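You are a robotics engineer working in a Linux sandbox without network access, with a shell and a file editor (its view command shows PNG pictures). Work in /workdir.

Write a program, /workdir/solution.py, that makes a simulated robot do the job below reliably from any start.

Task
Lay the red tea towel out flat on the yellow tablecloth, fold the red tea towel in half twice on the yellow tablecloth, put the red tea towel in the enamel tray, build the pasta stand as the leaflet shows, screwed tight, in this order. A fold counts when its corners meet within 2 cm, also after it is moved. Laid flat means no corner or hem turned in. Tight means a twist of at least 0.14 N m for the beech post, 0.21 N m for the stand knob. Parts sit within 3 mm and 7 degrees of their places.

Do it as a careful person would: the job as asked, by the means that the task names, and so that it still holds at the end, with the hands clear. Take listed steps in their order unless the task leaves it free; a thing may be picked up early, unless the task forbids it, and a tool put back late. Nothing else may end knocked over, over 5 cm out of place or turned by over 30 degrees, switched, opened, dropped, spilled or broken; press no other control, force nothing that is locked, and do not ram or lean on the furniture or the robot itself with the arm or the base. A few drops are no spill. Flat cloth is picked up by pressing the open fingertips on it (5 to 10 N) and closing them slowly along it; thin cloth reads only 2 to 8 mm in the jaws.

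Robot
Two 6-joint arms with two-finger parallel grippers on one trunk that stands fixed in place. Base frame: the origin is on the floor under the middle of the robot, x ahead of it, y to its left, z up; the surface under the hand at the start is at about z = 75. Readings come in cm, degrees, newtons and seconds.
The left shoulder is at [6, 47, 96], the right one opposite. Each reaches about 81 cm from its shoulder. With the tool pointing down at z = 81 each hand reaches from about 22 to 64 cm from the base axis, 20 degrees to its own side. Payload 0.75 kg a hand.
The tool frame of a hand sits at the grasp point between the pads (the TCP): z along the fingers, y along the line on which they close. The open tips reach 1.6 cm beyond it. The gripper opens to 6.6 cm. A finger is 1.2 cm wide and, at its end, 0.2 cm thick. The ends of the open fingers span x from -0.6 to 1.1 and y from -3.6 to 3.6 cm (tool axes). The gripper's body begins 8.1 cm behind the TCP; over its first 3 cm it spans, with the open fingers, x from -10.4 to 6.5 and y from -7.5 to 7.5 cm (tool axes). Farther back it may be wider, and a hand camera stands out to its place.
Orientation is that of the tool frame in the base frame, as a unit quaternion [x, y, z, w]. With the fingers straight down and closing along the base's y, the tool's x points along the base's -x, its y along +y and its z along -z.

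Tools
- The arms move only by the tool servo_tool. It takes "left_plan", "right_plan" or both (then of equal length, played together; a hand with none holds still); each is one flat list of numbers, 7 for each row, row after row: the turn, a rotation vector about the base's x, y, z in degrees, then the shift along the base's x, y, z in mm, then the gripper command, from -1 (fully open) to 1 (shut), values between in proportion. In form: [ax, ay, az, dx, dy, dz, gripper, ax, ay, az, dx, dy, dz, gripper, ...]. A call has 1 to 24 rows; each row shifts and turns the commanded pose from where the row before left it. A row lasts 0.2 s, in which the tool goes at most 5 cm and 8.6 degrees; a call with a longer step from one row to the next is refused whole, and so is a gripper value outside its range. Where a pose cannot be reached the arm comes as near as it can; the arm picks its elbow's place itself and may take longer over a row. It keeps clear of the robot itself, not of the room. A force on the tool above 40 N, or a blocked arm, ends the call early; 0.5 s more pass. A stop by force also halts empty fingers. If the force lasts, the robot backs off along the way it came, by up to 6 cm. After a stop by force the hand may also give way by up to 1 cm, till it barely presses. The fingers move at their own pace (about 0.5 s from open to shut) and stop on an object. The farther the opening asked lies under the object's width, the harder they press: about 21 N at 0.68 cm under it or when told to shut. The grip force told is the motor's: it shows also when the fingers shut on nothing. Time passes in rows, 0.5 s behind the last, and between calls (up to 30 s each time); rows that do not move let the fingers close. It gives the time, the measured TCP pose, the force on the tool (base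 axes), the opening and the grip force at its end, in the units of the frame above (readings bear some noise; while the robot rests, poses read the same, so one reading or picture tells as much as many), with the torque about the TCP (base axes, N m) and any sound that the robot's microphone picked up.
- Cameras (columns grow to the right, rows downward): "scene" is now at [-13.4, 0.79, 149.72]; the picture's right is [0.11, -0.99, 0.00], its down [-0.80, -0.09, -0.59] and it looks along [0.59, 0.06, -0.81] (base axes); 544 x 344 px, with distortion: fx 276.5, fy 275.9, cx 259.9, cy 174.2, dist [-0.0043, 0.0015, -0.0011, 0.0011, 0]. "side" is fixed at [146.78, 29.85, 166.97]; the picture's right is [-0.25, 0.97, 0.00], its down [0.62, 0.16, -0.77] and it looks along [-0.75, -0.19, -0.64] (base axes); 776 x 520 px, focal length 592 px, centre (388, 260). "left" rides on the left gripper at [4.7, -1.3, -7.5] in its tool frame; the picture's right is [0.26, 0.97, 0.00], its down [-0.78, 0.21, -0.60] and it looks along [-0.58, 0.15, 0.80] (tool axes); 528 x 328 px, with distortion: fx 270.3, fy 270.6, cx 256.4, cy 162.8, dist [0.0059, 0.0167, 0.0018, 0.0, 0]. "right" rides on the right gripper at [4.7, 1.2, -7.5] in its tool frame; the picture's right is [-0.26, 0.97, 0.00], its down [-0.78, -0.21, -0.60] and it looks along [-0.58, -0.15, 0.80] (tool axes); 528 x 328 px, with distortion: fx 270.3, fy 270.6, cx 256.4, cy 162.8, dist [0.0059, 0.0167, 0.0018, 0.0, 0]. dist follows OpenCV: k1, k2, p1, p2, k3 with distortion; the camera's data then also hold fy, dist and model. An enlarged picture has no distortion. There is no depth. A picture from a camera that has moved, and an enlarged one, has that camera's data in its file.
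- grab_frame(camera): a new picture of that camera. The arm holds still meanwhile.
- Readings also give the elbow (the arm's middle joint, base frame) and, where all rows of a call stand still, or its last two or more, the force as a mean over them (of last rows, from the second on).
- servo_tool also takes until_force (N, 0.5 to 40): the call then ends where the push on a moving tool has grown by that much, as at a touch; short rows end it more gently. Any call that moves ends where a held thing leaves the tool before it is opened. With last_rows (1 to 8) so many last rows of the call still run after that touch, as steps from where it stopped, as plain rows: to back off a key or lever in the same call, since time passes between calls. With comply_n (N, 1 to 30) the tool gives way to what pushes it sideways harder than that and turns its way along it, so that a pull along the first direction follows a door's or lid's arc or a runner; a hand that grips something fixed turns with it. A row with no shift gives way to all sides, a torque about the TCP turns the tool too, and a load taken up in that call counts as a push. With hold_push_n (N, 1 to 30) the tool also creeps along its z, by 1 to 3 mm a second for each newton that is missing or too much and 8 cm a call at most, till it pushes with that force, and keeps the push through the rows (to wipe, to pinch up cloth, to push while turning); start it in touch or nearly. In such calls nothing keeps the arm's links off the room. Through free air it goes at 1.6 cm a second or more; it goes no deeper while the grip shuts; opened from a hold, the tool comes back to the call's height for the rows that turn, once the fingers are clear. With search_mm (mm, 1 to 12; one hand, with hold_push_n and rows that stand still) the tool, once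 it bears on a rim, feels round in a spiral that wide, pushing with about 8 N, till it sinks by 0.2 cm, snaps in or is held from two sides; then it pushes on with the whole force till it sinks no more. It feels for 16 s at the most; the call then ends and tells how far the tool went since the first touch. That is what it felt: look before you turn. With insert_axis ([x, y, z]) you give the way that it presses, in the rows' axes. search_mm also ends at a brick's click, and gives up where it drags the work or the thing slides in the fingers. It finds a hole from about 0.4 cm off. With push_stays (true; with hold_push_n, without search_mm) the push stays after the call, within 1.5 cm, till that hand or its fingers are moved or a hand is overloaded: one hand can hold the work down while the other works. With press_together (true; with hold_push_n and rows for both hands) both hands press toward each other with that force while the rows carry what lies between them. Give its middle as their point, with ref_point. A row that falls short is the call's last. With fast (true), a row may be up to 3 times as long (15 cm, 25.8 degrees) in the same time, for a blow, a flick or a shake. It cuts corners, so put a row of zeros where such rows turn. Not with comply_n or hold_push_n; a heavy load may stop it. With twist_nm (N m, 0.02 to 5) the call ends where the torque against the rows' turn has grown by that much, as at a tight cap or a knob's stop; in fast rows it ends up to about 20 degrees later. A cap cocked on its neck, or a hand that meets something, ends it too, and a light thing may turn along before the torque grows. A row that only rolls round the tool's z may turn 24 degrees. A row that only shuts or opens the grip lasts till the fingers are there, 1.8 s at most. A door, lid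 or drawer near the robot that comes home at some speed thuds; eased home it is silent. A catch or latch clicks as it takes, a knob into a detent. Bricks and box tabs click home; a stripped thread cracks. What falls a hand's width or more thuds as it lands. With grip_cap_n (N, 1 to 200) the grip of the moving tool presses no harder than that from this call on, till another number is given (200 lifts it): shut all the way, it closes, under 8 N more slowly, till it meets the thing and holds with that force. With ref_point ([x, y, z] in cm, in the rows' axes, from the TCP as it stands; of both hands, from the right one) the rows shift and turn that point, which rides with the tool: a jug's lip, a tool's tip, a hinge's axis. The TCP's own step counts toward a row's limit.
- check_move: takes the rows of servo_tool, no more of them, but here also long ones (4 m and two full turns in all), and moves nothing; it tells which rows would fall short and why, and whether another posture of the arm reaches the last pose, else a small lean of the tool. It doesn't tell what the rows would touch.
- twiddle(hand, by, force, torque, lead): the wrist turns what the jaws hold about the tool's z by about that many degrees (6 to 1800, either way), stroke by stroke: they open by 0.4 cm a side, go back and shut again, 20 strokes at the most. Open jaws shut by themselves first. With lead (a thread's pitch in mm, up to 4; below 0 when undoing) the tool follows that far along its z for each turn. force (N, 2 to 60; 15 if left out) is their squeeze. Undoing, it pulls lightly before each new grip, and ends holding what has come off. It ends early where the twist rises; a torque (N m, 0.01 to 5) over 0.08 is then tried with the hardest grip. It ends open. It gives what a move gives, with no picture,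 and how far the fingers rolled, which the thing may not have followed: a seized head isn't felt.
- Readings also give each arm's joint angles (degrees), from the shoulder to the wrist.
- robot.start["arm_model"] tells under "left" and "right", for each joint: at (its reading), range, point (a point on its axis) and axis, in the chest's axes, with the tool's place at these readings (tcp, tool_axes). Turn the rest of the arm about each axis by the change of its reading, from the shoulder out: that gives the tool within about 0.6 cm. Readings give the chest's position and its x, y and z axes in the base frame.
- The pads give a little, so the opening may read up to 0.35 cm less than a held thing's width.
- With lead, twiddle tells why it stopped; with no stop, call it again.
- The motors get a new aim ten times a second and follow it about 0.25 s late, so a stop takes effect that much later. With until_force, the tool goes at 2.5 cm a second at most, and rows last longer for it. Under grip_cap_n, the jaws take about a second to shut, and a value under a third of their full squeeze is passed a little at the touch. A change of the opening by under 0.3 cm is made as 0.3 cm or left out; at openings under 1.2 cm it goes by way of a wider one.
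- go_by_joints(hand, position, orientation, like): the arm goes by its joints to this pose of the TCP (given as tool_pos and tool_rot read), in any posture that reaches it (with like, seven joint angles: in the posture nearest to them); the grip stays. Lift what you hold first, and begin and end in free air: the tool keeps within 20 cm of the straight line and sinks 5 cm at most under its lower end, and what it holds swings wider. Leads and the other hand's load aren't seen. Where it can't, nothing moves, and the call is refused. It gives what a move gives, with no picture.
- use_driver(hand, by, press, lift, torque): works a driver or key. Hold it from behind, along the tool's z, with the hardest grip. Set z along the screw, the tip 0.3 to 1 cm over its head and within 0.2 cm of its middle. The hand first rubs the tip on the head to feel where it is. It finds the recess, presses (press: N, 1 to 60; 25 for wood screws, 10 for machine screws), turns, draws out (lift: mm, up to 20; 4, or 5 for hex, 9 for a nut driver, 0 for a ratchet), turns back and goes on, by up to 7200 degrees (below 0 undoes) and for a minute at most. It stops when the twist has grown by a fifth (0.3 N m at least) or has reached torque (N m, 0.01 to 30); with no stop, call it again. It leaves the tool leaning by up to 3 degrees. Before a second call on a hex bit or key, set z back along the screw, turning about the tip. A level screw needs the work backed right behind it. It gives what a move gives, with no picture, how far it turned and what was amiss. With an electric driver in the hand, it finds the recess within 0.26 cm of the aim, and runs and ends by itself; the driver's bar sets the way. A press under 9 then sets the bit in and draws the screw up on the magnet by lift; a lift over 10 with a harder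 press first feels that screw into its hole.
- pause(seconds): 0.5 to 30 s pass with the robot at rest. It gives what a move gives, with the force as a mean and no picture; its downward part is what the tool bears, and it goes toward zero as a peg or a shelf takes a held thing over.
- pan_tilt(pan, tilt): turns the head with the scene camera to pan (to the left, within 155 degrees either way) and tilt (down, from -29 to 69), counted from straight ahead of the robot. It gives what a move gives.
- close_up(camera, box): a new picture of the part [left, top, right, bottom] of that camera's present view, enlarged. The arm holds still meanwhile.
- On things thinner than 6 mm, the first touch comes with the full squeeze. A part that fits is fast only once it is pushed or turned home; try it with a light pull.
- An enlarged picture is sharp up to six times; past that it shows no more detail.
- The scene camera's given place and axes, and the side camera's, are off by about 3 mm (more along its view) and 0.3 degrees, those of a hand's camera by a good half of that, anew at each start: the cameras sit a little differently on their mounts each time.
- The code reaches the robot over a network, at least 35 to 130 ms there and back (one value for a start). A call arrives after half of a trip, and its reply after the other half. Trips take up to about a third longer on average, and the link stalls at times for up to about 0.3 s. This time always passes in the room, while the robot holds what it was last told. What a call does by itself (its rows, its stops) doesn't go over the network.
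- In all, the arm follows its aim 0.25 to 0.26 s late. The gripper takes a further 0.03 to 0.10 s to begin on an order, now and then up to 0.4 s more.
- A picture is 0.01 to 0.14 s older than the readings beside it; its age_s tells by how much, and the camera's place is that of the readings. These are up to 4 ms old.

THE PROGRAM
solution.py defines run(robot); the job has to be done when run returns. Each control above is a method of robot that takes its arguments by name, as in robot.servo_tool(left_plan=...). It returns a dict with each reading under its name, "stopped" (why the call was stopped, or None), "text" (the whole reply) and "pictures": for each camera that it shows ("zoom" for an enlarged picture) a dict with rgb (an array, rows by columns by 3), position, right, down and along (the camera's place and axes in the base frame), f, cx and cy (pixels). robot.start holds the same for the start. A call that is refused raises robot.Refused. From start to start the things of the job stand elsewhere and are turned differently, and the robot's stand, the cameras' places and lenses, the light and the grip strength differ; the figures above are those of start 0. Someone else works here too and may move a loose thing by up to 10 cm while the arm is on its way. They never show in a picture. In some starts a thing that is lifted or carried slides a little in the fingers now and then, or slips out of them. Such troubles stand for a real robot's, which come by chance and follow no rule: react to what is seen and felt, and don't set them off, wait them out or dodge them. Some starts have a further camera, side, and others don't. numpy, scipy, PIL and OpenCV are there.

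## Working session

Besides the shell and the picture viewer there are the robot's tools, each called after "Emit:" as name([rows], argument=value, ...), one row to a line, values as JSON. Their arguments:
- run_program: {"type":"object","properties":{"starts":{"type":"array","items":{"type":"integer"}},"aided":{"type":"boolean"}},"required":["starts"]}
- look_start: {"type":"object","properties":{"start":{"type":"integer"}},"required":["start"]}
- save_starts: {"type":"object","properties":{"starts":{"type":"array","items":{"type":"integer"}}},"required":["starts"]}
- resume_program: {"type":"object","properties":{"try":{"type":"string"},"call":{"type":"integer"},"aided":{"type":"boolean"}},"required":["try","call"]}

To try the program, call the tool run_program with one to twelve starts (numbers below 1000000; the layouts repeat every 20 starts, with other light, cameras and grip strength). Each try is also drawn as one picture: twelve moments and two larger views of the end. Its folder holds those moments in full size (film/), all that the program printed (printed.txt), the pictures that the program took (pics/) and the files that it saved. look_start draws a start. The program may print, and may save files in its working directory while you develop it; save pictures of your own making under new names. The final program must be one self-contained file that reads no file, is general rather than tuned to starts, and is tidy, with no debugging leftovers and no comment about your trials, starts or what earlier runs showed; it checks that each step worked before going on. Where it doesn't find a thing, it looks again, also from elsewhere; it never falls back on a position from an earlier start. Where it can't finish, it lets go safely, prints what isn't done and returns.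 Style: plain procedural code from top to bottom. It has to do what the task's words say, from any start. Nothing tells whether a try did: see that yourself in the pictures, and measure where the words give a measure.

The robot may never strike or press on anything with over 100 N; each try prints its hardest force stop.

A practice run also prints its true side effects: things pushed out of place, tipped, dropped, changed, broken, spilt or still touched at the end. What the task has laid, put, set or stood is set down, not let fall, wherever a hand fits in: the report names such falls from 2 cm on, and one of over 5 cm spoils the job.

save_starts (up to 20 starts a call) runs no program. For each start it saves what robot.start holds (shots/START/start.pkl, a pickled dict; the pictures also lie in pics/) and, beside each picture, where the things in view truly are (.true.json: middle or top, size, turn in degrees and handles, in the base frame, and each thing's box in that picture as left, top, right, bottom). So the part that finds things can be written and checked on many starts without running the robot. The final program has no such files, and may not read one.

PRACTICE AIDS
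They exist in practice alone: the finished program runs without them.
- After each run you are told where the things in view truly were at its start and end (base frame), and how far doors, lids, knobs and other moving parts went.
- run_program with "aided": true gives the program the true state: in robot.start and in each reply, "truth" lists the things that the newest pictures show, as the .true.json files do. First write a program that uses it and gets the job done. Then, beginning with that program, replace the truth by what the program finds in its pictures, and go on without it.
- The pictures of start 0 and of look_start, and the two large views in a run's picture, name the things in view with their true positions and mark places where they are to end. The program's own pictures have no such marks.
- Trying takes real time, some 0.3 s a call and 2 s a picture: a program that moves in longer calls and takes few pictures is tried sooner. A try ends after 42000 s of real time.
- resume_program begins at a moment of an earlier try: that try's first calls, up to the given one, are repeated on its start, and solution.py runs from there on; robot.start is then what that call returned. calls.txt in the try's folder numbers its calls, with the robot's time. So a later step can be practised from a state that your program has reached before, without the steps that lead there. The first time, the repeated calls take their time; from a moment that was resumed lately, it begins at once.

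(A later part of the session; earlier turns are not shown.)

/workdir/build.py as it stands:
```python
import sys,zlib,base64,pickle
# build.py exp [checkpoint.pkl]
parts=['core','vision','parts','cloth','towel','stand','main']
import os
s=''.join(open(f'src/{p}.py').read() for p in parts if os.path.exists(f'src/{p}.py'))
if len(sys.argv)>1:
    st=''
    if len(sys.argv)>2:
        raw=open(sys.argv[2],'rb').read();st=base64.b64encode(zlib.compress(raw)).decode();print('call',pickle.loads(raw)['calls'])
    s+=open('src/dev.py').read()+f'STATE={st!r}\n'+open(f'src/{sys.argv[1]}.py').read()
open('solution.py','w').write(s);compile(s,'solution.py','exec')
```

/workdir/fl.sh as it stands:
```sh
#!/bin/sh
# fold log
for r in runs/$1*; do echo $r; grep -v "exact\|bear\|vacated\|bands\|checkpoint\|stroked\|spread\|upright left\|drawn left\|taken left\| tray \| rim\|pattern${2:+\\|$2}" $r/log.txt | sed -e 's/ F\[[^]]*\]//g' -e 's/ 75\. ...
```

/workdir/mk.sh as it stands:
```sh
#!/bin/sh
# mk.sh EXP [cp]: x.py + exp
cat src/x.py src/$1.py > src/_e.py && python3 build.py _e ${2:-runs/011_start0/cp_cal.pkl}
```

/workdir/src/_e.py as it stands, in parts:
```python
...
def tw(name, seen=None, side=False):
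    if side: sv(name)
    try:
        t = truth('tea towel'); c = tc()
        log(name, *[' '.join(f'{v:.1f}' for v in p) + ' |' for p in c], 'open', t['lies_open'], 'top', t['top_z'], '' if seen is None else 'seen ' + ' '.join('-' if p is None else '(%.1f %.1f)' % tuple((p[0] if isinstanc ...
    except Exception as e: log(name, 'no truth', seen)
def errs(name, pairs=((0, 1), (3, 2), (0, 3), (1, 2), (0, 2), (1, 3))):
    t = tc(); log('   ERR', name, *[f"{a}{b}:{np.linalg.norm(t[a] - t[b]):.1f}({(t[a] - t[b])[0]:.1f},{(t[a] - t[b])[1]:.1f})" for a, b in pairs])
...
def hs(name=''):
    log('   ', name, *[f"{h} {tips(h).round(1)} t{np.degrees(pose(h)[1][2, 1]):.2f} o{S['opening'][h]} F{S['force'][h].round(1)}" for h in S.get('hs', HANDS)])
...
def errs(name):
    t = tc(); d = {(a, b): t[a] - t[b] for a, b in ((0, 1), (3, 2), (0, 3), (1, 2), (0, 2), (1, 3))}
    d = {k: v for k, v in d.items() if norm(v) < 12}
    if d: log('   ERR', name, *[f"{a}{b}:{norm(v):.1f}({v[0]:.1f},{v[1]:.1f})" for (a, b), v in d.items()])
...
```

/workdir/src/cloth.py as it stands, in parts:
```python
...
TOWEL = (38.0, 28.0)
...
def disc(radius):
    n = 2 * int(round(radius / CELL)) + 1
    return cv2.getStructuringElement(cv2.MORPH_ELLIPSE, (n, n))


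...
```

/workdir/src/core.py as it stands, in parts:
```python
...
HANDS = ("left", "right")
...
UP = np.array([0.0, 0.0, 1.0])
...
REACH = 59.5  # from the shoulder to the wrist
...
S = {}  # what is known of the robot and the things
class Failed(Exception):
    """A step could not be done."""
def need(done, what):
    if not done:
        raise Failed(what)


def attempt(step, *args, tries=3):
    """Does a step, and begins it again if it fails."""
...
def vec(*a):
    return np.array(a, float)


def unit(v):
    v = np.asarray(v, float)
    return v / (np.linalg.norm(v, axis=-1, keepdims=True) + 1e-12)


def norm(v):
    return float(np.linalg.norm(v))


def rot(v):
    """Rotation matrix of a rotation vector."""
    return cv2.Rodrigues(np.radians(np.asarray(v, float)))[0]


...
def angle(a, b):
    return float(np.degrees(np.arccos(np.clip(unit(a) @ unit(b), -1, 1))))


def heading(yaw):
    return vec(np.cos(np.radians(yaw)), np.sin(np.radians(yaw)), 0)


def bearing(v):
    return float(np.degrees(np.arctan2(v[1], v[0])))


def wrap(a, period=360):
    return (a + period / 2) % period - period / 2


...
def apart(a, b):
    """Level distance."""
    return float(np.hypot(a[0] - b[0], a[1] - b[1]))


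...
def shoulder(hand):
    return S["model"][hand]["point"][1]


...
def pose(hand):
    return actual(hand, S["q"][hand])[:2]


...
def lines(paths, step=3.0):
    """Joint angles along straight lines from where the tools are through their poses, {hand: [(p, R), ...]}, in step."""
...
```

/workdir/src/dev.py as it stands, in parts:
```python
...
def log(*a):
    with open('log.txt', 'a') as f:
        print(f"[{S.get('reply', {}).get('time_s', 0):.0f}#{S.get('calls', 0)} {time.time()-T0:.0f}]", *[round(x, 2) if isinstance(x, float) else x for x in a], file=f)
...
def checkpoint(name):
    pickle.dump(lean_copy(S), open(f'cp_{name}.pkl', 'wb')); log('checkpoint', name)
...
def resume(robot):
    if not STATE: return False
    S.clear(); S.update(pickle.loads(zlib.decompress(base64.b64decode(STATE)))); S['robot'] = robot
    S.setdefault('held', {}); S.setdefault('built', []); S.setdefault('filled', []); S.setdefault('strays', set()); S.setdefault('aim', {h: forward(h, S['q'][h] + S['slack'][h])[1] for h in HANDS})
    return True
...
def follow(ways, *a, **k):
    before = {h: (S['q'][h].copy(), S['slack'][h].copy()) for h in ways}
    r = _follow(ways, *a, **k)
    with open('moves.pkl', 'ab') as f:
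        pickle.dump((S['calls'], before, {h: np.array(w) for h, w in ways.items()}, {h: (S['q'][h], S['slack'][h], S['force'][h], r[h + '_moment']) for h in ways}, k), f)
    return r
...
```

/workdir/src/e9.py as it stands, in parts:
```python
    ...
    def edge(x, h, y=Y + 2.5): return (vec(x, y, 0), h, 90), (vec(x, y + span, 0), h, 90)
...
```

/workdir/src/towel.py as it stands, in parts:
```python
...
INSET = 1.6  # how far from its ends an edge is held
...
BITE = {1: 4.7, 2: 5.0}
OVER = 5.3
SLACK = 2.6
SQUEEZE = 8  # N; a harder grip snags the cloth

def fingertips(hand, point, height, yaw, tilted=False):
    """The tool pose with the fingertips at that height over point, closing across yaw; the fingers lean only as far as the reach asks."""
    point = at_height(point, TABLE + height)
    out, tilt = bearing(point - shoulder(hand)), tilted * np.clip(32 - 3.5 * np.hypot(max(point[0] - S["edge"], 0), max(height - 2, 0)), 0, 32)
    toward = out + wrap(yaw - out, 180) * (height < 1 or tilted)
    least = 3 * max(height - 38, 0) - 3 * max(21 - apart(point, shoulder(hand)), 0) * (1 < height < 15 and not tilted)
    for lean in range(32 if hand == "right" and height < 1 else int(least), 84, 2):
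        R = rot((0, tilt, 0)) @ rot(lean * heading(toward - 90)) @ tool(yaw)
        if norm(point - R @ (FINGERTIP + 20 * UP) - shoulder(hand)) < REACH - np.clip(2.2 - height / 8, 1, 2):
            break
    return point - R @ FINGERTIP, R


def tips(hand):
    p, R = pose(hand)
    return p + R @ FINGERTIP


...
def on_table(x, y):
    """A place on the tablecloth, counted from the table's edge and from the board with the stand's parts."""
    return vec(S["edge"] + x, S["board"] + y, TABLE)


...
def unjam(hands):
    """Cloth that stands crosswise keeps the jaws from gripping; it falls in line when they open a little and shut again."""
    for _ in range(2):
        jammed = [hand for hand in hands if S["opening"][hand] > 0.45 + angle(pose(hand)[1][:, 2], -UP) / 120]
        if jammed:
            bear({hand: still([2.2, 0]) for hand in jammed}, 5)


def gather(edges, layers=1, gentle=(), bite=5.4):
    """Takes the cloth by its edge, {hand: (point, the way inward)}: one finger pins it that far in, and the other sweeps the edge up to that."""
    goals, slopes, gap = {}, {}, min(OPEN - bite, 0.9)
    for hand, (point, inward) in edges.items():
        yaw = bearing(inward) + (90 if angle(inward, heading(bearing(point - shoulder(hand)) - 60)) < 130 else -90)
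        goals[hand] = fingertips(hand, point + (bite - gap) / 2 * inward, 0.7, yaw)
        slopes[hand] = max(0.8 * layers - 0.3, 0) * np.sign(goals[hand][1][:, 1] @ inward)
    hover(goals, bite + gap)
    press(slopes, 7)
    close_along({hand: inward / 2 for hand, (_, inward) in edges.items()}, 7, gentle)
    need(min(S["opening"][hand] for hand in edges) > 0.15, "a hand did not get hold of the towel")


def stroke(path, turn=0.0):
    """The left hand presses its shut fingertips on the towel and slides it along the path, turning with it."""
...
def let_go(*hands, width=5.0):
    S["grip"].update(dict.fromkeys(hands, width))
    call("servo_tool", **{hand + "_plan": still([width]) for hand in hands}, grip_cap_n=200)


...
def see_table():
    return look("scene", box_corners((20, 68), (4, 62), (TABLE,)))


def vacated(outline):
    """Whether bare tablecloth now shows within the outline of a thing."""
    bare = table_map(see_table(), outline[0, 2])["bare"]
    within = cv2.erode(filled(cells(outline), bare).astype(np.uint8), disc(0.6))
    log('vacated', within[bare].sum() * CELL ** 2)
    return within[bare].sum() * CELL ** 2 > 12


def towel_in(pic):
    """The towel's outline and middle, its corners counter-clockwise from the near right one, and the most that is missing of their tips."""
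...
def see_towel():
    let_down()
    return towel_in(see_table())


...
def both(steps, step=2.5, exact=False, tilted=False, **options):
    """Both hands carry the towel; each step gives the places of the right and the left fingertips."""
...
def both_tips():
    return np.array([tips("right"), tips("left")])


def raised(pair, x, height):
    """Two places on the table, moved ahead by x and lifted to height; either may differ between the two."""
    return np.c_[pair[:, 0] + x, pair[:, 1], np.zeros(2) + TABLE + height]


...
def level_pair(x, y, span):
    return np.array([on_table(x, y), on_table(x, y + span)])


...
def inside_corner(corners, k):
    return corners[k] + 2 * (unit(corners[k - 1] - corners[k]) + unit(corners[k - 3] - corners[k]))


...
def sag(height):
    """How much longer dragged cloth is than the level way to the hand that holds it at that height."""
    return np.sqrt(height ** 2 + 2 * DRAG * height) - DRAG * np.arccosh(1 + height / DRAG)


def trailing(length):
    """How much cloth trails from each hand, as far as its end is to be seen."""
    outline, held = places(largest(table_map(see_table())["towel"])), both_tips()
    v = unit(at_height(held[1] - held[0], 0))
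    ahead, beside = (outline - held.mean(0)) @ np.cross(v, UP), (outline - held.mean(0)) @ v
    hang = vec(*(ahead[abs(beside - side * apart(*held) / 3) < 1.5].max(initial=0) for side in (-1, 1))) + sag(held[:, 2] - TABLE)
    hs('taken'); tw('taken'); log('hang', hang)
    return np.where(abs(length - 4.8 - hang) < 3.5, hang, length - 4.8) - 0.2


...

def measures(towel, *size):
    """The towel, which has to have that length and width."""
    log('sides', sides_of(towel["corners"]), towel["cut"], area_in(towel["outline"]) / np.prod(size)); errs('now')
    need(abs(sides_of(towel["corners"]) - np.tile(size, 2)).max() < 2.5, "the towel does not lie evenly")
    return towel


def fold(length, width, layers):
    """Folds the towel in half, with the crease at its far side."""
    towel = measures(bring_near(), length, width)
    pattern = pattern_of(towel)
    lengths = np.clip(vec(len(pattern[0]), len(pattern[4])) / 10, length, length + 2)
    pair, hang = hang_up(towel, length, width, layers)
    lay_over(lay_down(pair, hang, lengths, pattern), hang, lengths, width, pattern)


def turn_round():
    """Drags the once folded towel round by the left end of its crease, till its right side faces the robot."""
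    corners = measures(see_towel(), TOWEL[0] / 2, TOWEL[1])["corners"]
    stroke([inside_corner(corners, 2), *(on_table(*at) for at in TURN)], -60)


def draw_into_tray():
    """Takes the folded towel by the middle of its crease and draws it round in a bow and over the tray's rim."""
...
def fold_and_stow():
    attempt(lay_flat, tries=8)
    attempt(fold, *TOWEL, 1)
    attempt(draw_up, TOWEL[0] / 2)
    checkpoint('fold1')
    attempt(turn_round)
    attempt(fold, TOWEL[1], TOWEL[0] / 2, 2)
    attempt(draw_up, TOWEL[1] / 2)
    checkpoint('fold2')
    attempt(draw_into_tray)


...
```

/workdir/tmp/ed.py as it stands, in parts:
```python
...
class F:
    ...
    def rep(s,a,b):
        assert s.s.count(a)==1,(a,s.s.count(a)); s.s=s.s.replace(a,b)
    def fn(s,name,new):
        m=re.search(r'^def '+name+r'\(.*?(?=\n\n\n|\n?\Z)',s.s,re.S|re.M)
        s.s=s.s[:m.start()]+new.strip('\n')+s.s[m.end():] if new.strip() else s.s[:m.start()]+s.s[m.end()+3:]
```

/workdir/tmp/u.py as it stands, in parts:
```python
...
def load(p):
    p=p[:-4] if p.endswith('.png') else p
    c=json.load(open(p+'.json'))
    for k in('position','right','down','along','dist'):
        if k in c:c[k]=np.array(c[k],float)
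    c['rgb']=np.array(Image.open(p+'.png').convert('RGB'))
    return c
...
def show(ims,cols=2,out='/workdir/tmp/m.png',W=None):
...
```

View /workdir/tmp/m.png

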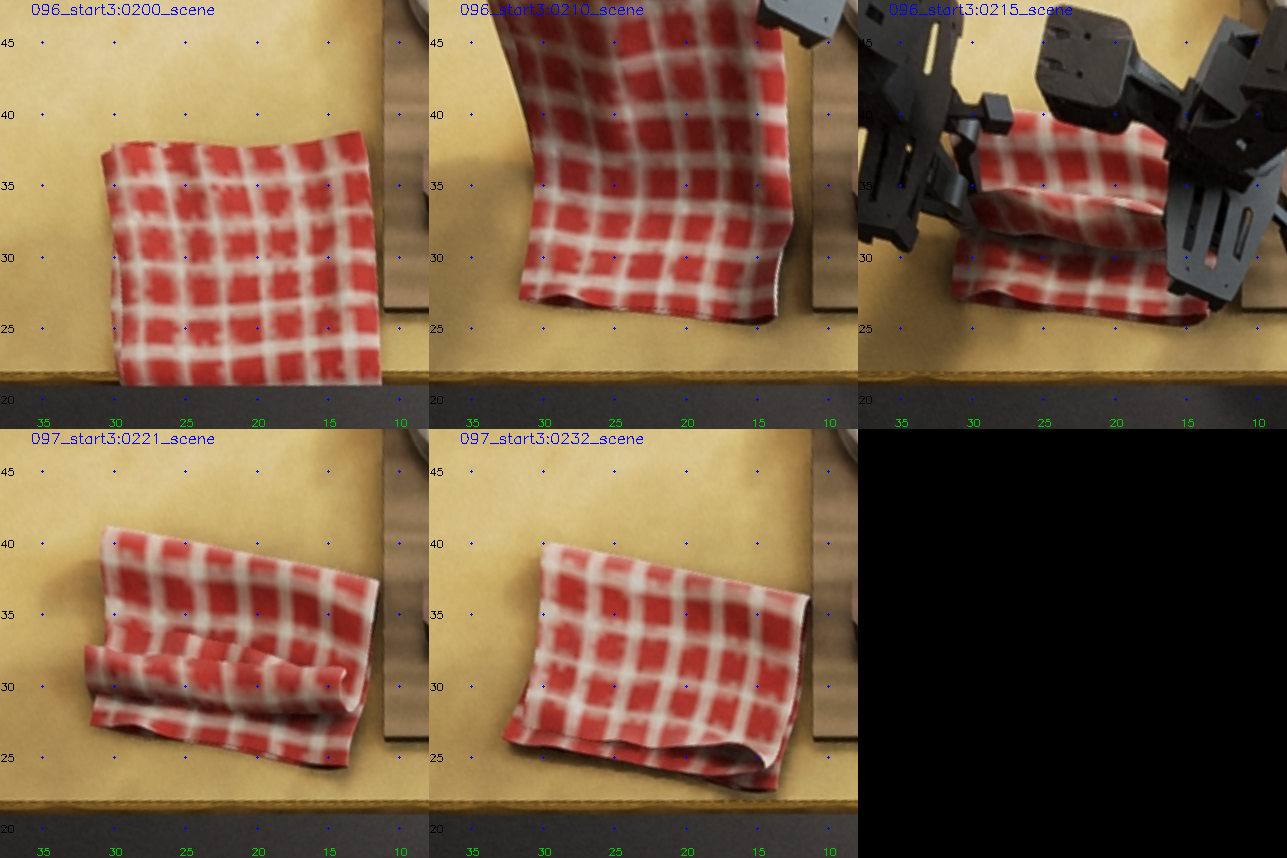

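```bash
cd /workdir && grep stroked runs/097_start3/log.txt | cut -c1-90; cat tmp/ed.py
python3 - <<'E'
import sys,re; sys.path.append('tmp'); from ed import F
s=open('src/towel.py').read()
a=s.index('def trailing(length)'); b=s.index('def measures(')
s=s[:a]+'''def slide(corners, goal, turn):
    """Strokes the towel till its far right corner is at goal; the fingers press where that also turns it by about that much."""
    middle, best = corners.mean(0), (np.inf, None)
    inner = np.array([inside_corner(corners, k) for k in range(4)])
    for start in np.linspace(np.linspace(inner[0], inner[1], 17), np.linspace(inner[3], inner[2], 17), 25).reshape(-1, 3):
        end, arm = goal + rot(turn * UP) @ (start - corners[1]), start - middle
        off = np.radians(wrap(bearing(end - start) - bearing(arm)))
        turned = off - 2 * np.arctan(np.tan(off / 2) * np.exp(-norm(end - start) * norm(arm) / (norm(arm) ** 2 + (0.29 * apart(*corners[::2])) ** 2)))
        ahead = ((corners - start) @ unit(end - start)).max()
        cost = abs(np.degrees(turned) - turn) + 0.7 * max(ahead - 12, 0) + 0.05 * ahead + max(apart(start, shoulder("left")) - 55, 0)
        if end[0] > S["edge"] + 2.2 and cost < best[0]:
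            best = cost, [start, end]
    log('slide', goal, turn, best)
    need(best[1], "the towel cannot be slid into place")
    stroke(best[1], np.clip(turn, -35, 35))


def push_out(length):
    """Slides the towel out over the table's edge, a little askew, till the right hand reaches its far edge; returns what is seen of it then."""
    for _ in range(6):
        towel = see_towel()
        corners = towel["corners"]
        yaw = bearing(corners[2] - corners[1]) - 90
        centre = shoulder("right") + 2.3 * heading(yaw) + 11 * heading(yaw + 90)
        goal = on_table(0, 0.9)
        goal[0] = min(centre[0] + np.sqrt(max((REACH - 2.5) ** 2 - (goal[1] - centre[1]) ** 2, 0)), S["edge"] + 0.7 * length)
        lying = goal[0] - S["edge"] + (corners[2, 0] - corners[1, 0]) / 2
        log('out', yaw, goal, lying / length, apart(corners[1], centre))
        if lying < 0.51 * length or abs(yaw - ASKEW) > 13 or corners[1, 0] > goal[0] + 15:
            slide(corners, on_table(min(max(corners[1, 0] - 11, 0.75 * length), length + 2), 0.9), ASKEW - yaw)
        elif apart(corners[1], centre) > REACH - 1.7 or corners[1, 1] < S["board"]:
            slide(corners, goal, 0)
        else:
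            return towel
    raise Failed("the towel is not where both hands reach it")


def sides_at(towel, back):
    """Where the towel's right and left side are, that far from its far edge."""
    corners, outline = towel["corners"], towel["outline"]
    v = unit(corners[2] - corners[1])
    across = outline[abs((outline - corners[1]) @ np.cross(UP, v) - back) < 1]
    right = (across - corners[1:3].mean(0)) @ v < 0
    need(right.any() and not right.all(), "the towel's sides are not to be seen")
    return np.array([across[right].mean(0), across[~right].mean(0)])


def take_far_edge(towel, layers):
    """Both hands gather the far edge at its ends; returns how far from that edge each holds the cloth, and the span between them."""
    corners = towel["corners"]
    v = unit(corners[2] - corners[1])
    inward = np.cross(UP, v)
    pair = corners[1] + np.outer((sides_at(towel, 3) - corners[1]) @ v + vec(INSET, -INSET), v)
    log('planned', pair[:, :2].ravel())
    gather(dict(right=(pair[0], inward), left=(pair[1], inward)), layers, bite=BITE[layers])
    hs('shut')
    unjam(HANDS)
    hs('pinched'); tw('pinched'); log('lean', angle(pose('right')[1][:, 2], -UP))
    S["twist"] = dict.fromkeys(HANDS, 0)
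    return np.clip((both_tips() - pair) @ inward, 3.5, 6), min(apart(*pair), (tips("left") - tips("right")) @ v + 0.3)


def near_corners():
    """The corners of the end that trails from the hands."""
    outline = towel_in(see_table())["outline"]
    near = outline[outline[:, 0] < outline[:, 0].min() + 7]
    return np.array([near[near @ way < (near @ way).min() + 0.15].mean(0) - 0.2 * way for way in (heading(45), heading(-45))])


def lay_over(towel, length, layers):
    """Lifts the far edge, draws the near end up onto the table by it, and lays it on that end."""
    middle = towel["corners"][::3, 1].mean()
    bite, span = take_far_edge(towel, layers)
    pair = level_pair(0, max(middle - span / 2 - S["board"], INSET + 2), span)
    ahead = length / 2 + 6 - (bite - bite.mean())
    height = next(h for h in np.arange(3, 30, 0.25) if sag(h) > length / 2 - bite.mean() - 5)
    both([raised(both_tips(), 0.5, 1.5), raised((pair + both_tips()) / 2, ahead / 2, height / 2), raised(pair, ahead, height)], 1.2, True)
    near = near_corners()
    hs('drawn'); errs('drawn'); log('near', near[:, :2].ravel(), 'bite', bite, 'span', span); checkpoint('drawn%d' % layers)
    pair = near + np.outer(vec(1, -1) * (near[1, 1] - near[0, 1] - span) / 2, heading(90))
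    top = length / 2 - bite - SLACK
    arc = [raised(pair, length / 2 - back * top, np.maximum(up * top, 1.4)) for back, up, _ in map(heading, (100, 75, 50, 25))]
    both(arc + [raised(pair, bite, 1.2)], 1.2, True)
    hs('low'); tw('low')
    let_go(*HANDS, width=3.2)
    follow(lines({hand: [(pose(hand)[0] + 7 * UP, pose(hand)[1])] for hand in HANDS}, 1.2), rest=0)


def turn_out_hem(length):
    """The edge that was held lies rolled up; it unrolls when the folded towel is slid out over the table's edge and back."""
    corners = see_towel()["corners"]
    errs('released'); checkpoint('released')
    start = corners[1:3].mean(0) - 2 * heading(0)
    out = start - min(corners[1:3, 0].max() - length + 10 - S["edge"], start[0] - S["edge"] - 2) * heading(0)
    stroke([start, out, start + (S["edge"] + 2.5 + length - corners[1:3, 0].min()) * heading(0)])


'''+s[b:]
open('src/towel.py','w').write(s)
with F('towel') as f:
    f.fn('fold','''def fold(length, width, layers):
    """Folds the towel in half, with the crease at its far side."""
    measures(see_towel(), length, width)
    lay_over(push_out(length), length, layers)
    turn_out_hem(length / 2)
''')
    f.rep('OVER = 5.3\nSLACK = 2.6\n','ASKEW = -10\nSLACK = 1.6\n')
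    f.rep('''        yaw = bearing(inward) + (90 if angle(inward, heading(bearing(point - shoulder(hand)) - 60)) < 130 else -90)
''','''        yaw = bearing(inward) + (90 if angle(inward, heading(bearing(point - shoulder(max(edges))) - 60)) < 130 else -90)
''')
    f.rep('np.clip(2.2 - height / 8, 1, 2)','np.clip(1.7 - height / 12, 1, 1.5)')
    f.rep('''    attempt(draw_up, TOWEL[0] / 2)\n''','')
    f.rep('''    attempt(draw_up, TOWEL[1] / 2)\n''','')
E
cat > src/e34.py <<'E'
LIMIT = 1200
def run(robot):
    resume(robot); S["board"] += np.random.uniform(-0.05, 0.05)
    try:
        fold(*TOWEL, 1); c = see_towel()['corners']; errs('F1'); checkpoint('fold1')
        turn_round(); c = see_towel()['corners']; errs('TURNED'); checkpoint('turned')
        fold(28, 19, 2); c = see_towel()['corners']; errs('F2'); checkpoint('fold2')
        draw_into_tray()
    except Failed as e: log('FAILED', e)
E
./mk.sh e34 runs/076_start3/cp_flat.pkl
```

```text
[392#227 162]     stroked left [24.9 20.4 75.3] t-0.23 o0.0 F[ 5.8 -3.4  7.7] right [ 26.1
[396#228 173]     stroked left [36.  21.  75.2] t-0.45 o0.0 F[-6.4  3.7  5.6] right [ 26.1
[397#229 175]     stroked left [37.1 21.1 75.2] t-0.22 o0.0 F[-3.9  2.1  5.3] right [ 26.1
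import re
class F:
    def __init__(s,p): s.p='/workdir/src/'+p+'.py'; s.s=open(s.p).read()
    def __enter__(s): return s
    def __exit__(s,t,*a):
        if t is None: open(s.p,'w').write(s.s)
    def rep(s,a,b):
        assert s.s.count(a)==1,(a,s.s.count(a)); s.s=s.s.replace(a,b)
    def fn(s,name,new):
        m=re.search(r'^def '+name+r'\(.*?(?=\n\n\n|\n?\Z)',s.s,re.S|re.M)
        s.s=s.s[:m.start()]+new.strip('\n')+s.s[m.end():] if new.strip() else s.s[:m.start()]+s.s[m.end()+3:]
call 127
```

Emit:
resume_program(try="076_start3", call=127, aided=true)

```text
start 3: the program ran to its end; ended at 283 s after 46 calls; force stops 0; side effects: towel tray was pushed out of place; picture: runs/098_start3/film.png
truly, at the start (base frame, cm): red tea towel middle [46.3, 26.5, 75.9], its own corners [[29.9, 33.9, 75.1], [28.1, 20.8, 75.1], [63.4, 20.1, 75.1], [61.7, 34.9, 75.1]], 51% lying open; yellow tablecloth top [58.6, 16.1, 75.0], turned -90.0 degrees; towel tray top [41.3, 52.3, 75.4], turned -93.0 degrees; marble foot middle [50.1, 3.1, 77.6], turned -90.0 degrees; walnut hub middle [34.6, 5.1, 77.0], turned -90.0 degrees; brass washer middle [49.1, -12.9, 76.9], turned -90.0 degrees; drying rod middle [36.1, -2.4, 77.1], turned -90.0 degrees; drying rod middle [36.1, -6.2, 77.1], turned -90.0 degrees; drying rod middle [36.1, -10.0, 77.1], turned -90.0 degrees; drying rod middle [36.1, -13.8, 77.1], turned -90.0 degrees; drying rod middle [36.1, -17.6, 77.1], turned -90.0 degrees; drying rod middle [36.1, -21.4, 77.1], turned -90.0 degrees; drying rod middle [36.1, -25.2, 77.1], turned -90.0 degrees; drying rod middle [36.1, -29.0, 77.1], turned -90.0 degrees; beech post middle [55.6, -17.8, 77.7], turned 0.0 degrees; stand knob middle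 [49.1, -20.9, 77.4], turned -90.0 degrees
truly, at the end (base frame, cm): red tea towel middle [47.7, 29.6, 75.1], its own corners [[31.1, 47.1, 75.1], [26.5, 19.8, 75.2], [63.9, 12.9, 75.1], [68.1, 40.6, 75.1]], 100% lying open; yellow tablecloth top [58.6, 16.1, 75.0], turned -90.0 degrees; towel tray top [46.1, 59.1, 75.4], turned -91.0 degrees; marble foot middle [50.1, 3.1, 77.6], turned -90.0 degrees; walnut hub middle [34.6, 5.1, 77.0], turned -90.0 degrees; brass washer middle [49.1, -12.9, 76.9], turned -90.0 degrees; drying rod middle [36.1, -2.4, 77.1], turned -90.0 degrees; drying rod middle [36.1, -6.2, 77.1], turned -90.0 degrees; drying rod middle [36.1, -10.0, 77.1], turned -90.0 degrees; drying rod middle [36.1, -13.8, 77.1], turned -90.0 degrees; drying rod middle [36.1, -17.6, 77.1], turned -90.0 degrees; drying rod middle [36.1, -21.4, 77.1], turned -90.0 degrees; drying rod middle [36.1, -25.2, 77.1], turned -90.0 degrees; drying rod middle [36.1, -29.0, 77.1], turned -90.0 degrees; beech post middle [55.6, -17.8, 77.7], turned 0.0 degrees; stand knob middle [49.1, -20.9, 77.4], turned -90.0 degrees
```

```bash
cd /workdir && ./fl.sh 098
```

```text
runs/098_start3
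#128 seen 27.5 15.2| 65.4 17.1| 63.3 45.0| 25.6 42.8| seen (27.0 15.0) (64.0 16.8) (61.4 44.7) (25.1 42.2)
#128 sides [37.04 28.04 36.31 27.26] 0.4 0.93
#129 seen 27.5 15.2| 65.4 17.1| 63.3 45.0| 25.6 42.8| seen (27.1 15.0) (64.0 16.8) (61.4 44.7) (25.2 42.2)
#129 out 5.4 [37.62 12.41 75. ] 0.38 77.41
#129 slide [61.7 12.41 75. ] -15.4 (np.float64(10.260420126677742), [array([59.6 , 42.58, 75. ]), array([64.26, 38.46, 75. ])])
#137 seen 27.8 18.4| 65.3 13.6| 68.6 40.9| 31.2 46.4| seen (27.2 18.2) (64.0 13.5) (66.8 40.4) (30.5 45.8)
#137 out -6.0 [39.05 12.41 75. ] 0.49 73.81
#137 slide [61.7 12.41 75. ] -4.0 (np.float64(2.184455892945562), [array([30.72, 30.71, 75. ]), array([29.74, 31.95, 75. ])])
#146 seen 27.2 19.2| 64.7 13.2| 68.5 40.9| 31.2 46.8| seen (26.8 18.8) (63.3 12.9) (66.7 40.5) (30.4 46.1)
#146 out -6.93 [39.12 12.41 75. ] 0.5 72.89
#146 slide [61.7 12.41 75. ] -3.07 (np.float64(1.4623944219572784), [array([30.83, 34.11, 75. ]), array([30.38, 35.32, 75. ])])
#154 seen 26.9 20.1| 64.3 13.2| 68.5 40.9| 31.6 47.4| seen (26.4 19.6) (62.8 13.0) (66.6 40.4) (30.9 46.7)
#154 out -7.82 [39.19 12.41 75. ] 0.51 72.52
#154 slide [61.7 12.41 75. ] -2.18 (np.float64(1.4530157882837518), [array([32.53, 44.39, 75. ]), array([32.62, 44.9 , 75. ])])
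#161 seen 26.9 20.1| 64.3 13.2| 68.5 40.9| 31.6 47.4| seen (26.4 19.6) (62.8 13.0) (66.6 40.4) (31.0 46.8)
#161 out -7.83 [39.19 12.41 75. ] 0.51 72.52
#161 slide [61.7 12.41 75. ] -2.17 (np.float64(1.4737801912828727), [array([32.59, 44.43, 75. ]), array([32.68, 44.92, 75. ])])
#168 seen 26.9 20.1| 64.3 13.2| 68.5 40.9| 31.6 47.4| seen (26.4 19.6) (62.8 13.0) (66.6 40.4) (30.9 46.7)
#168 out -7.93 [39.2 12.41 75. ] 0.51 72.48
#168 slide [61.7 12.41 75. ] -2.07 (np.float64(1.4512849928560545), [array([32.53, 44.39, 75. ]), array([32.6 , 44.83, 75. ])])
#173 FAILED the towel is not where both hands reach it
```

```bash
cd /workdir && cat tmp/u.py tmp/nl.py; sed -n 1,140p src/vision.py
```

```text
import json,pickle,numpy as np,cv2,glob,os
from PIL import Image
def load(p):
    p=p[:-4] if p.endswith('.png') else p
    c=json.load(open(p+'.json'))
    for k in('position','right','down','along','dist'):
        if k in c:c[k]=np.array(c[k],float)
    c['rgb']=np.array(Image.open(p+'.png').convert('RGB'))
    return c
def proj(c,P):
    P=np.asarray(P,float);d=P-c['position']
    z=d@c['along'];x=d@c['right']/z;y=d@c['down']/z
    if 'dist' in c:
        k1,k2,p1,p2,k3=c['dist'];r2=x*x+y*y;s=1+k1*r2+k2*r2**2+k3*r2**3
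        x,y=x*s+2*p1*x*y+p2*(r2+2*x*x),y*s+p1*(r2+2*y*y)+2*p2*x*y
    return np.stack([c['cx']+c['f']*x,c['cy']+c.get('fy',c['f'])*y],-1)
def top(c,x0,x1,y0,y1,z,s):
    X,Y=np.meshgrid(np.arange(x1,x0,-1/s),np.arange(y1,y0,-1/s),indexing='ij')
    uv=proj(c,np.stack([X,Y,np.full_like(X,z)],-1)).astype(np.float32)
    return cv2.remap(c['rgb'],uv[...,0]-.5,uv[...,1]-.5,cv2.INTER_LINEAR)
def grid(im,x0,x1,y0,y1,s,step=10):
    im=im.copy()
    for x in range(int(np.ceil(x0/step))*step,int(x1),step):
        r=int((x1-x)*s);cv2.line(im,(0,r),(im.shape[1],r),(0,120,255),1);cv2.putText(im,str(x),(2,r-2),0,.4,(0,0,255),1)
    for y in range(int(np.ceil(y0/step))*step,int(y1),step):
        r=int((y1-y)*s);cv2.line(im,(r,0),(r,im.shape[0]),(0,120,255),1);cv2.putText(im,str(y),(r+2,12),0,.4,(0,0,255),1)
    return im
def show(ims,cols=2,out='/workdir/tmp/m.png',W=None):
    if W: ims=[cv2.resize(i,(W,int(i.shape[0]*W/i.shape[1])),interpolation=cv2.INTER_AREA if W<i.shape[1] else cv2.INTER_LINEAR) for i in ims]
    H=max(i.shape[0] for i in ims);W=max(i.shape[1] for i in ims)
    rows=(len(ims)+cols-1)//cols
    M=np.zeros((H*rows,W*cols,3),np.uint8)
    for k,i in enumerate(ims):
        if i.ndim==2:i=np.dstack([i]*3)
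        M[(k//cols)*H:(k//cols)*H+i.shape[0],(k%cols)*W:(k%cols)*W+i.shape[1]]=i
    Image.fromarray(M).save(out)
def lib(*files):
    ns={}
    for f in files: exec(compile(open(f'/workdir/src/{f}.py').read(),f,'exec'),ns)
    return ns
def overlay(ns,pic,shapes,covers=(),col=(0,255,0),im=None,s=1):
    if im is None: im=cv2.resize(pic['rgb'],None,fx=s,fy=s,interpolation=cv2.INTER_LINEAR)
    _,px,_=ns['edges'](pic,shapes,covers)
    for u in px: cv2.circle(im,tuple(int(v) for v in np.round(((u+.5)*s-.5)*16)),10,col,-1,cv2.LINE_AA,4)
    return im
def fit_params(ns,pics,fn,x0,sig,widths=(6,4,3,2,2,1.5),covers=None):
    """fn(x,k)->shapes for picture k"""
    from scipy.optimize import least_squares
    x=np.array(x0,float);sig=np.array(sig,float)
    def raw(pic,shapes):
        h=ns['hidden'];ins=ns['inside']
        ns['hidden']=lambda p,e,s:np.zeros(len(p),bool);ns['inside']=lambda pic,px,m=0:np.ones(len(px),bool)
        q={k:v for k,v in pic.items() if k!='blind'}
        r=ns['edges'](q,shapes);ns['hidden']=h;ns['inside']=ins
        return r
    for w in widths:
        A=[];b=[];W=[]
        for k,pic in enumerate(pics):
            sh=fn(x,k);P,px,n=ns['edges'](pic,sh,covers[k] if covers else ())
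            if len(P)<3: continue
            off=np.arange(-2*w,2*w+.01,.25)
            st,sl=ns['edge_strength'](pic,px[:,None]+off[:,None]*n[:,None],n[:,None])
            sl=cv2.GaussianBlur(sl,(7,1),1.5)
            pk=(sl>=np.roll(sl,1,1))&(sl>=np.roll(sl,-1,1));pk[:,[0,-1]]=0
            bi=np.argmax(pk*st*np.exp(-.5*(off/w)**2),1);g=off[bi];wt=(pk*st)[np.arange(len(P)),bi]**2/(1+(2*g/w)**2)
            from scipy.spatial import cKDTree
            J=np.zeros((len(P),len(x)))
            for j in range(len(x)):
                d=np.zeros(len(x));d[j]=sig[j]*.002
                P2,px2,_=raw(pic,fn(x+d,k));dist,i=cKDTree(P2).query(P)
                J[:,j]=np.where(dist<.02,((px2[i]-px)*n).sum(1)/d[j],0)
            A.append(J);b.append(g);W.append(wt)
        A,b,W=np.vstack(A),np.concatenate(b),np.concatenate(W)
        H=A.T@(A*W[:,None])+np.diag(1/sig**2)
        x+=np.linalg.solve(H,A.T@(W*b)-(x-x0)/sig**2)
    return x,np.sqrt(np.diag(np.linalg.inv(H))),np.sqrt((W*b*b).sum()/W.sum())
# top views with a 5 cm grid: nl.py COLS CELL x0,x1,y0,y1 run:name ...
import sys,pickle,glob,numpy as np,cv2
ns={};exec(open('/workdir/src/core.py').read()+open('/workdir/src/vision.py').read()+open('/workdir/src/parts.py').read(),ns)
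ims=[];cols=int(sys.argv[1]);cell=float(sys.argv[2]);x0,x1,y0,y1=eval(sys.argv[3])
for a in sys.argv[4:]:
    r,n=a.split(':');f=sorted(glob.glob(f'/workdir/runs/{r}*/pic_*{n}.pkl'))[0];p=pickle.load(open(f,'rb'))
    rgb=ns['top_view'](p,75.2,cell,((x0,x1),(y0,y1)))[0]
    im=np.ascontiguousarray(rgb[::-1,::-1,::-1]).astype(np.uint8);cv2.putText(im,a,(30,14),0,.5,(255,0,0))
    for x in range((x0//5+1)*5,x1,5):
        cv2.putText(im,str(x),(0,int((x1-x)/cell)+4),0,.35,(0,0,0))
        for y in range((y0//5+1)*5,y1,5): cv2.circle(im,(int((y1-y)/cell),int((x1-x)/cell)),1,(255,0,0),-1)
    for y in range((y0//5+1)*5,y1,5): cv2.putText(im,str(y),(int((y1-y)/cell)-6,im.shape[0]-3),0,.35,(0,200,0))
    ims.append(im)
while len(ims)%cols: ims.append(ims[0]*0)
cv2.imwrite('/workdir/tmp/m.png',np.vstack([np.hstack(ims[i:i+cols]) for i in range(0,len(ims),cols)]))


# ---------------------------------------------------------------- pictures

def prepared(picture):
    pic = dict(picture)
    pic["eye"] = np.array(pic["position"], float)
    pic["axes"] = Rotation.from_matrix(np.array([pic["right"], pic["down"], pic["along"]], float).T).as_matrix()
    pic["size"] = vec(*pic["rgb"].shape[1::-1])
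    return pic


def project(pic, points):
    """Pixel places (whole numbers are pixel middles) of points in the base frame."""
    c = (np.asarray(points, float) - pic["eye"]) @ pic["axes"]
    depth = np.maximum(c[..., 2], 0.5)
    x, y = c[..., 0] / depth, c[..., 1] / depth
    if pic.get("dist") is not None:
        k1, k2, p1, p2, k3 = pic["dist"]
        r2 = np.minimum(x * x + y * y, 4)
        s = 1 + r2 * (k1 + r2 * (k2 + r2 * k3))
        x, y = x * s + 2 * p1 * x * y + p2 * (r2 + 2 * x * x), y * s + p1 * (r2 + 2 * y * y) + 2 * p2 * x * y
    return np.stack([pic["cx"] - 0.5 + pic["f"] * x, pic["cy"] - 0.5 + pic.get("fy", pic["f"]) * y], -1)


def rays(pic, pixels):
    pixels = np.asarray(pixels, float)
    K = np.array([[pic["f"], 0, pic["cx"] - 0.5], [0, pic.get("fy", pic["f"]), pic["cy"] - 0.5], [0, 0, 1]])
    dist = np.array(pic["dist"], float) if pic.get("dist") is not None else None
    xy = cv2.undistortPoints(pixels.reshape(-1, 1, 2), K, dist).reshape(pixels.shape)
    return unit(np.concatenate([xy, np.ones_like(xy[..., :1])], -1) @ pic["axes"].T)


def on_level(pic, pixels, z):
    """Where the lines of sight through pixels meet the height z."""
    d = rays(pic, pixels)
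    return pic["eye"] + d * ((z - pic["eye"][2]) / d[..., 2:])


def sample(image, pixels):
    shape = pixels.shape[:-1]
    flat = pixels.reshape(shape[0], -1, 2).astype(np.float32)
    out = cv2.remap(image, flat[..., 0], flat[..., 1], cv2.INTER_LINEAR, borderMode=cv2.BORDER_REPLICATE)
    return out.reshape(shape + image.shape[2:])


def inside(pic, pixels, margin=0):
    return ((pixels >= margin) & (pixels <= pic["size"] - 1 - margin)).all(-1)


# ---------------------------------------------------------------- shapes and their edges

def across(axis):
    """Two unit vectors at right angles to axis and to each other."""
    u = unit(np.cross(axis, np.eye(3)[np.argmin(abs(axis))]))
    return u, np.cross(axis, u)


def drum(a, b, radius, rims=(1, 1), sides=True):
    """A cylinder from a to b; rims tells which of its ends show as edges."""
    a, b = np.array(a, float), np.array(b, float)
    axis = unit(b - a)
    u, v = across(axis)
    angles = np.arange(16) * np.pi / 8
    normals = np.vstack([np.outer(np.cos(angles), u) + np.outer(np.sin(angles), v), axis, -axis])
    offsets = normals @ a + np.r_[np.full(16, radius * 0.97), norm(b - a), 0]
    return dict(circles=[(c, axis, radius) for c, shown in zip((a, b), rims) if shown],
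                tubes=[(a, b, radius)] if sides else [], hull=(normals, offsets))


def ring(centre, axis, radius):
    return dict(circles=[(np.array(centre, float), np.array(axis, float), radius)])


def octagon(radius, low, high):
    """An upright eight-sided block; radius goes to the middle of its faces."""
    corners = np.array([heading(22.5 + 45 * k) for k in range(8)]) * radius / np.cos(np.pi / 8)
    lines = [(corners[k] + z * UP, corners[k - 1] + z * UP) for k in range(8) for z in (low, high)]
    lines += [(c + low * UP, c + high * UP) for c in corners]
    normals = np.array([heading(45 * k) for k in range(8)] + [UP, -UP])
    return dict(lines=lines, hull=(normals, np.r_[np.full(8, radius), high, -low]))


def block(corners):
    """The convex body round the corners; it only hides things."""
    faces = np.unique(ConvexHull(corners).equations.round(6), axis=0)
    return dict(hull=(faces[:, :3], -faces[:, 3]))


def placed(shapes, p, R):
    """The shapes turned by R and shifted by p."""
    out = []
    for s in shapes:
        t = dict(circles=[(R @ c + p, R @ n, r) for c, n, r in s.get("circles", ())],
                 tubes=[(R @ a + p, R @ b + p, r) for a, b, r in s.get("tubes", ())],
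                 lines=[(R @ a + p, R @ b + p) for a, b in s.get("lines", ())])
        if "hull" in s:
            normals = s["hull"][0] @ R.T
            t["hull"] = normals, s["hull"][1] + normals @ p
        out.append(t)
    return out


def hidden(points, eye, shapes):
    """Which points have one of the shapes between them and the eye."""
    out = np.zeros(len(points), bool)
    for s in shapes:
        if "hull" in s:
            normals, offsets = s["hull"]
            room = offsets - 0.015 - points @ normals.T
            speed = (eye - points) @ normals.T
            t = room / np.where(abs(speed) < 1e-9, 1e-9, speed)
            enter = np.where(speed < 0, t, 0).max(1).clip(0)
            leave = np.where(speed >= 0, t, 1).min(1).clip(None, 1)
            out |= enter < leave
    return out


def edges(pic, shapes, covers=(), spacing=5):
    """Points on the visible edges of shapes, their pixels, and the edges' normals in the picture."""
    eye, points, ways = pic["eye"], [np.zeros((0, 3))], [np.zeros((0, 3))]

    def count(length, at):
        return int(np.clip(length * pic["f"] / max(norm(at - eye), 3) / spacing, 4, 120))

    for s in shapes:
        lines = list(s.get("lines", ()))
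        for a, b, r in s.get("tubes", ()):
            axis = unit(b - a)
            toward = eye - a - axis * ((eye - a) @ axis)
            c = min(r / (norm(toward) + 1e-9), 1)
            for side in (-1, 1):
                offset = r * (c * unit(toward) + side * np.sqrt(1 - c * c) * np.cross(axis, unit(toward)))
                lines.append((a + offset, b + offset))
        for a, b in lines:
            n = count(norm(b - a), (a + b) / 2)
            points.append(a + np.outer((np.arange(n) + 0.5) / n, b - a))
            ways.append(np.tile(unit(b - a), (n, 1)))
        for c, axis, r in s.get("circles", ()):
            u, v = across(axis)
```

```bash
cd /workdir && grep -n "def look" -A22 src/vision.py src/parts.py | cut -d- -f3- | head -50; grep -n "def top_view" -A12 src/*.py | head -16; cat > tmp/ol.py <<'E'
# outline overlay: ol.py COLS SCALE x0,x1,y0,y1 [t] run:name ...
import sys,pickle,glob,numpy as np,cv2
sys.path.append('/workdir/tmp'); import u
ns=u.lib('core','vision','parts','cloth','towel'); ns['log']=ns['tw']=lambda *a:0
cols=int(sys.argv[1]);k=int(sys.argv[2]);x0,x1,y0,y1=eval(sys.argv[3]);ims=[];T='t' in sys.argv
for a in sys.argv[4+T:]:
    r,n=a.split(':');p=pickle.load(open(sorted(glob.glob(f'/workdir/runs/{r}*/pic_*{n}_scene.pkl'))[0],'rb'))
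    m=ns['table_map'](p);t=ns['towel_in'](p)
    (a0,b0),(a1,b1)=ns['cells']([(x0,y0),(x1,y1)]).round().astype(int)
    layers=[m['rgb'].astype(np.uint8)]+([np.dstack([np.clip(128+c*g,0,255).astype(np.uint8)]*3) for c,g in zip(m['tints'],(120,300,250))] if T else [])
    for im in layers:
        im=cv2.resize(im,None,fx=k,fy=k,interpolation=cv2.INTER_CUBIC)
        for q in ns['cells'](t['outline'])[::2]: cv2.circle(im,tuple(((q[::-1]+.5)*k-.5).round().astype(int).tolist()),0,(0,0,255),-1)
        for q in ns['cells'](t['corners']): cv2.circle(im,tuple(((q[::-1]+.5)*k-.5).round().astype(int).tolist()),3,(0,160,0),1)
        im=np.ascontiguousarray(im[a0*k:a1*k,b0*k:b1*k][::-1,::-1]);cv2.putText(im,a,(3,12),0,.4,(0,0,255));ims.append(im)
u.show(ims,cols)
E
python3 tmp/ol.py 4 2 40,72,10,48 t 098:0128 098:0137; python3 - <<'E'
import pickle
p=pickle.load(open('/workdir/runs/098_start3/pic_0128_scene.pkl','rb')); print(p['rgb'].shape,p['f'],p['eye'])
E
```

```text
src/vision.py:323:def look(camera, points=None, margin=1.0):
    """A new picture; with points, enlarged to show them and margin cm round them."""
    if points is not None:
        view, points = whole_view(camera), np.atleast_2d(points)
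        pixels = project(view, points)
        room = margin * view["f"] / norm(points.mean(0) - view["eye"])
        low, high = np.maximum(pixels.min(0) - room, 0), np.minimum(pixels.max(0) + room, view["size"])
        share = max(((high - low) / view["size"]).max(), 1 / 6)
        if share < 0.85:
            size = share * view["size"]
            corner = np.clip((low + high - size) / 2, 0, view["size"] - size)
            box = [int(v) for v in np.r_[corner, corner + size].round()]
            return aimed(camera, call("close_up", camera=camera, box=box)["pictures"]["zoom"])
    return aimed(camera, call("grab_frame", camera=camera)["pictures"][camera])


def point_head(pan, tilt):
    call("pan_tilt", pan=pan, tilt=tilt)
    S["lens"]["scene"] = prepared(call("grab_frame", camera="scene")["pictures"]["scene"])


def viewpoint(hand, target, yaw, lean, distance, slant=22):
    """The tool pose from which the hand camera has target at that distance, clear of the fingers."""
src/parts.py:40:def top_view(pic, z, cell, area):
src/parts.py-41-    """The picture laid on the level z: its rows run along x and its columns along y. Also the places and which of them it shows."""
src/parts.py-42-    x, y = np.meshgrid(np.arange(*area[0], cell), np.arange(*area[1], cell), indexing="ij")
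src/parts.py-43-    points = np.dstack([x, y, np.full_like(x, z)])
src/parts.py-44-    pixels = project(pic, points)
src/parts.py-45-    return sample(pic["rgb"], pixels), points, inside(pic, pixels, 1)
src/parts.py-46-
src/parts.py-47-
src/parts.py-48-def seen_area(pic, z):
src/parts.py-49-    corners = on_level(pic, np.array([(0, 0), (1, 0), (0, 1), (1, 1)]) * pic["size"], z)
src/parts.py-50-    return [(max(corners[:, k].min(), low), min(corners[:, k].max(), high)) for k, (low, high) in enumerate(((15, 80), (-50, 78)))]
src/parts.py-51-
src/parts.py-52-
(346, 544, 3) 712.0 [-13.07   1.08 150.22]
```

View /workdir/tmp/m.png

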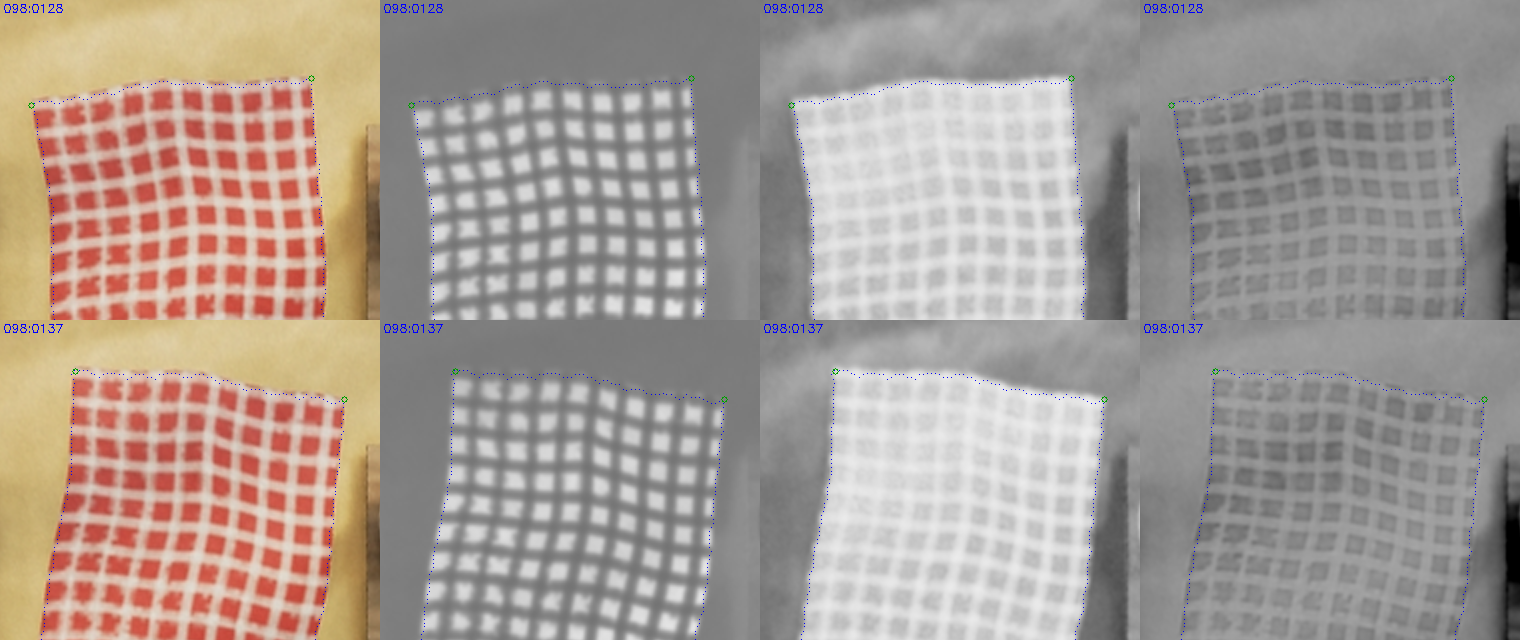

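```bash
cd /workdir && python3 - <<'E'
import sys,re; sys.path.append('tmp'); from ed import F
with F('cloth') as f:
    f.rep('near = cv2.dilate(core.astype(np.uint8), disc(1.0)) > 0','near = cv2.dilate(core.astype(np.uint8), disc(1.8)) > 0')
with F('towel') as f:
    f.rep('on_table(min(max(corners[1, 0] - 11, 0.75 * length), length + 2), 0.9)','on_table(np.clip(corners[1, 0] - S["edge"] - 11, 0.78 * length, length + 2), 0.9)')
    f.rep('ASKEW = -10','ASKEW = -13')
    f.rep('(REACH - 2.5) ** 2','(REACH - 2.3) ** 2')
    f.rep('lying = goal[0] - S["edge"] + (corners[2, 0] - corners[1, 0]) / 2','lying = (goal[0] - S["edge"] + (corners[2, 0] - corners[1, 0]) / 2) / heading(yaw)[0]')
    f.rep('abs(yaw - ASKEW) > 13','abs(yaw + 8) > 13')
E
python3 tmp/ol.py 4 2 20,72,10,48 098:0128 098:0137 096:0190 096:0200; ./mk.sh e34 runs/076_start3/cp_flat.pkl
```

```text
call 127
```

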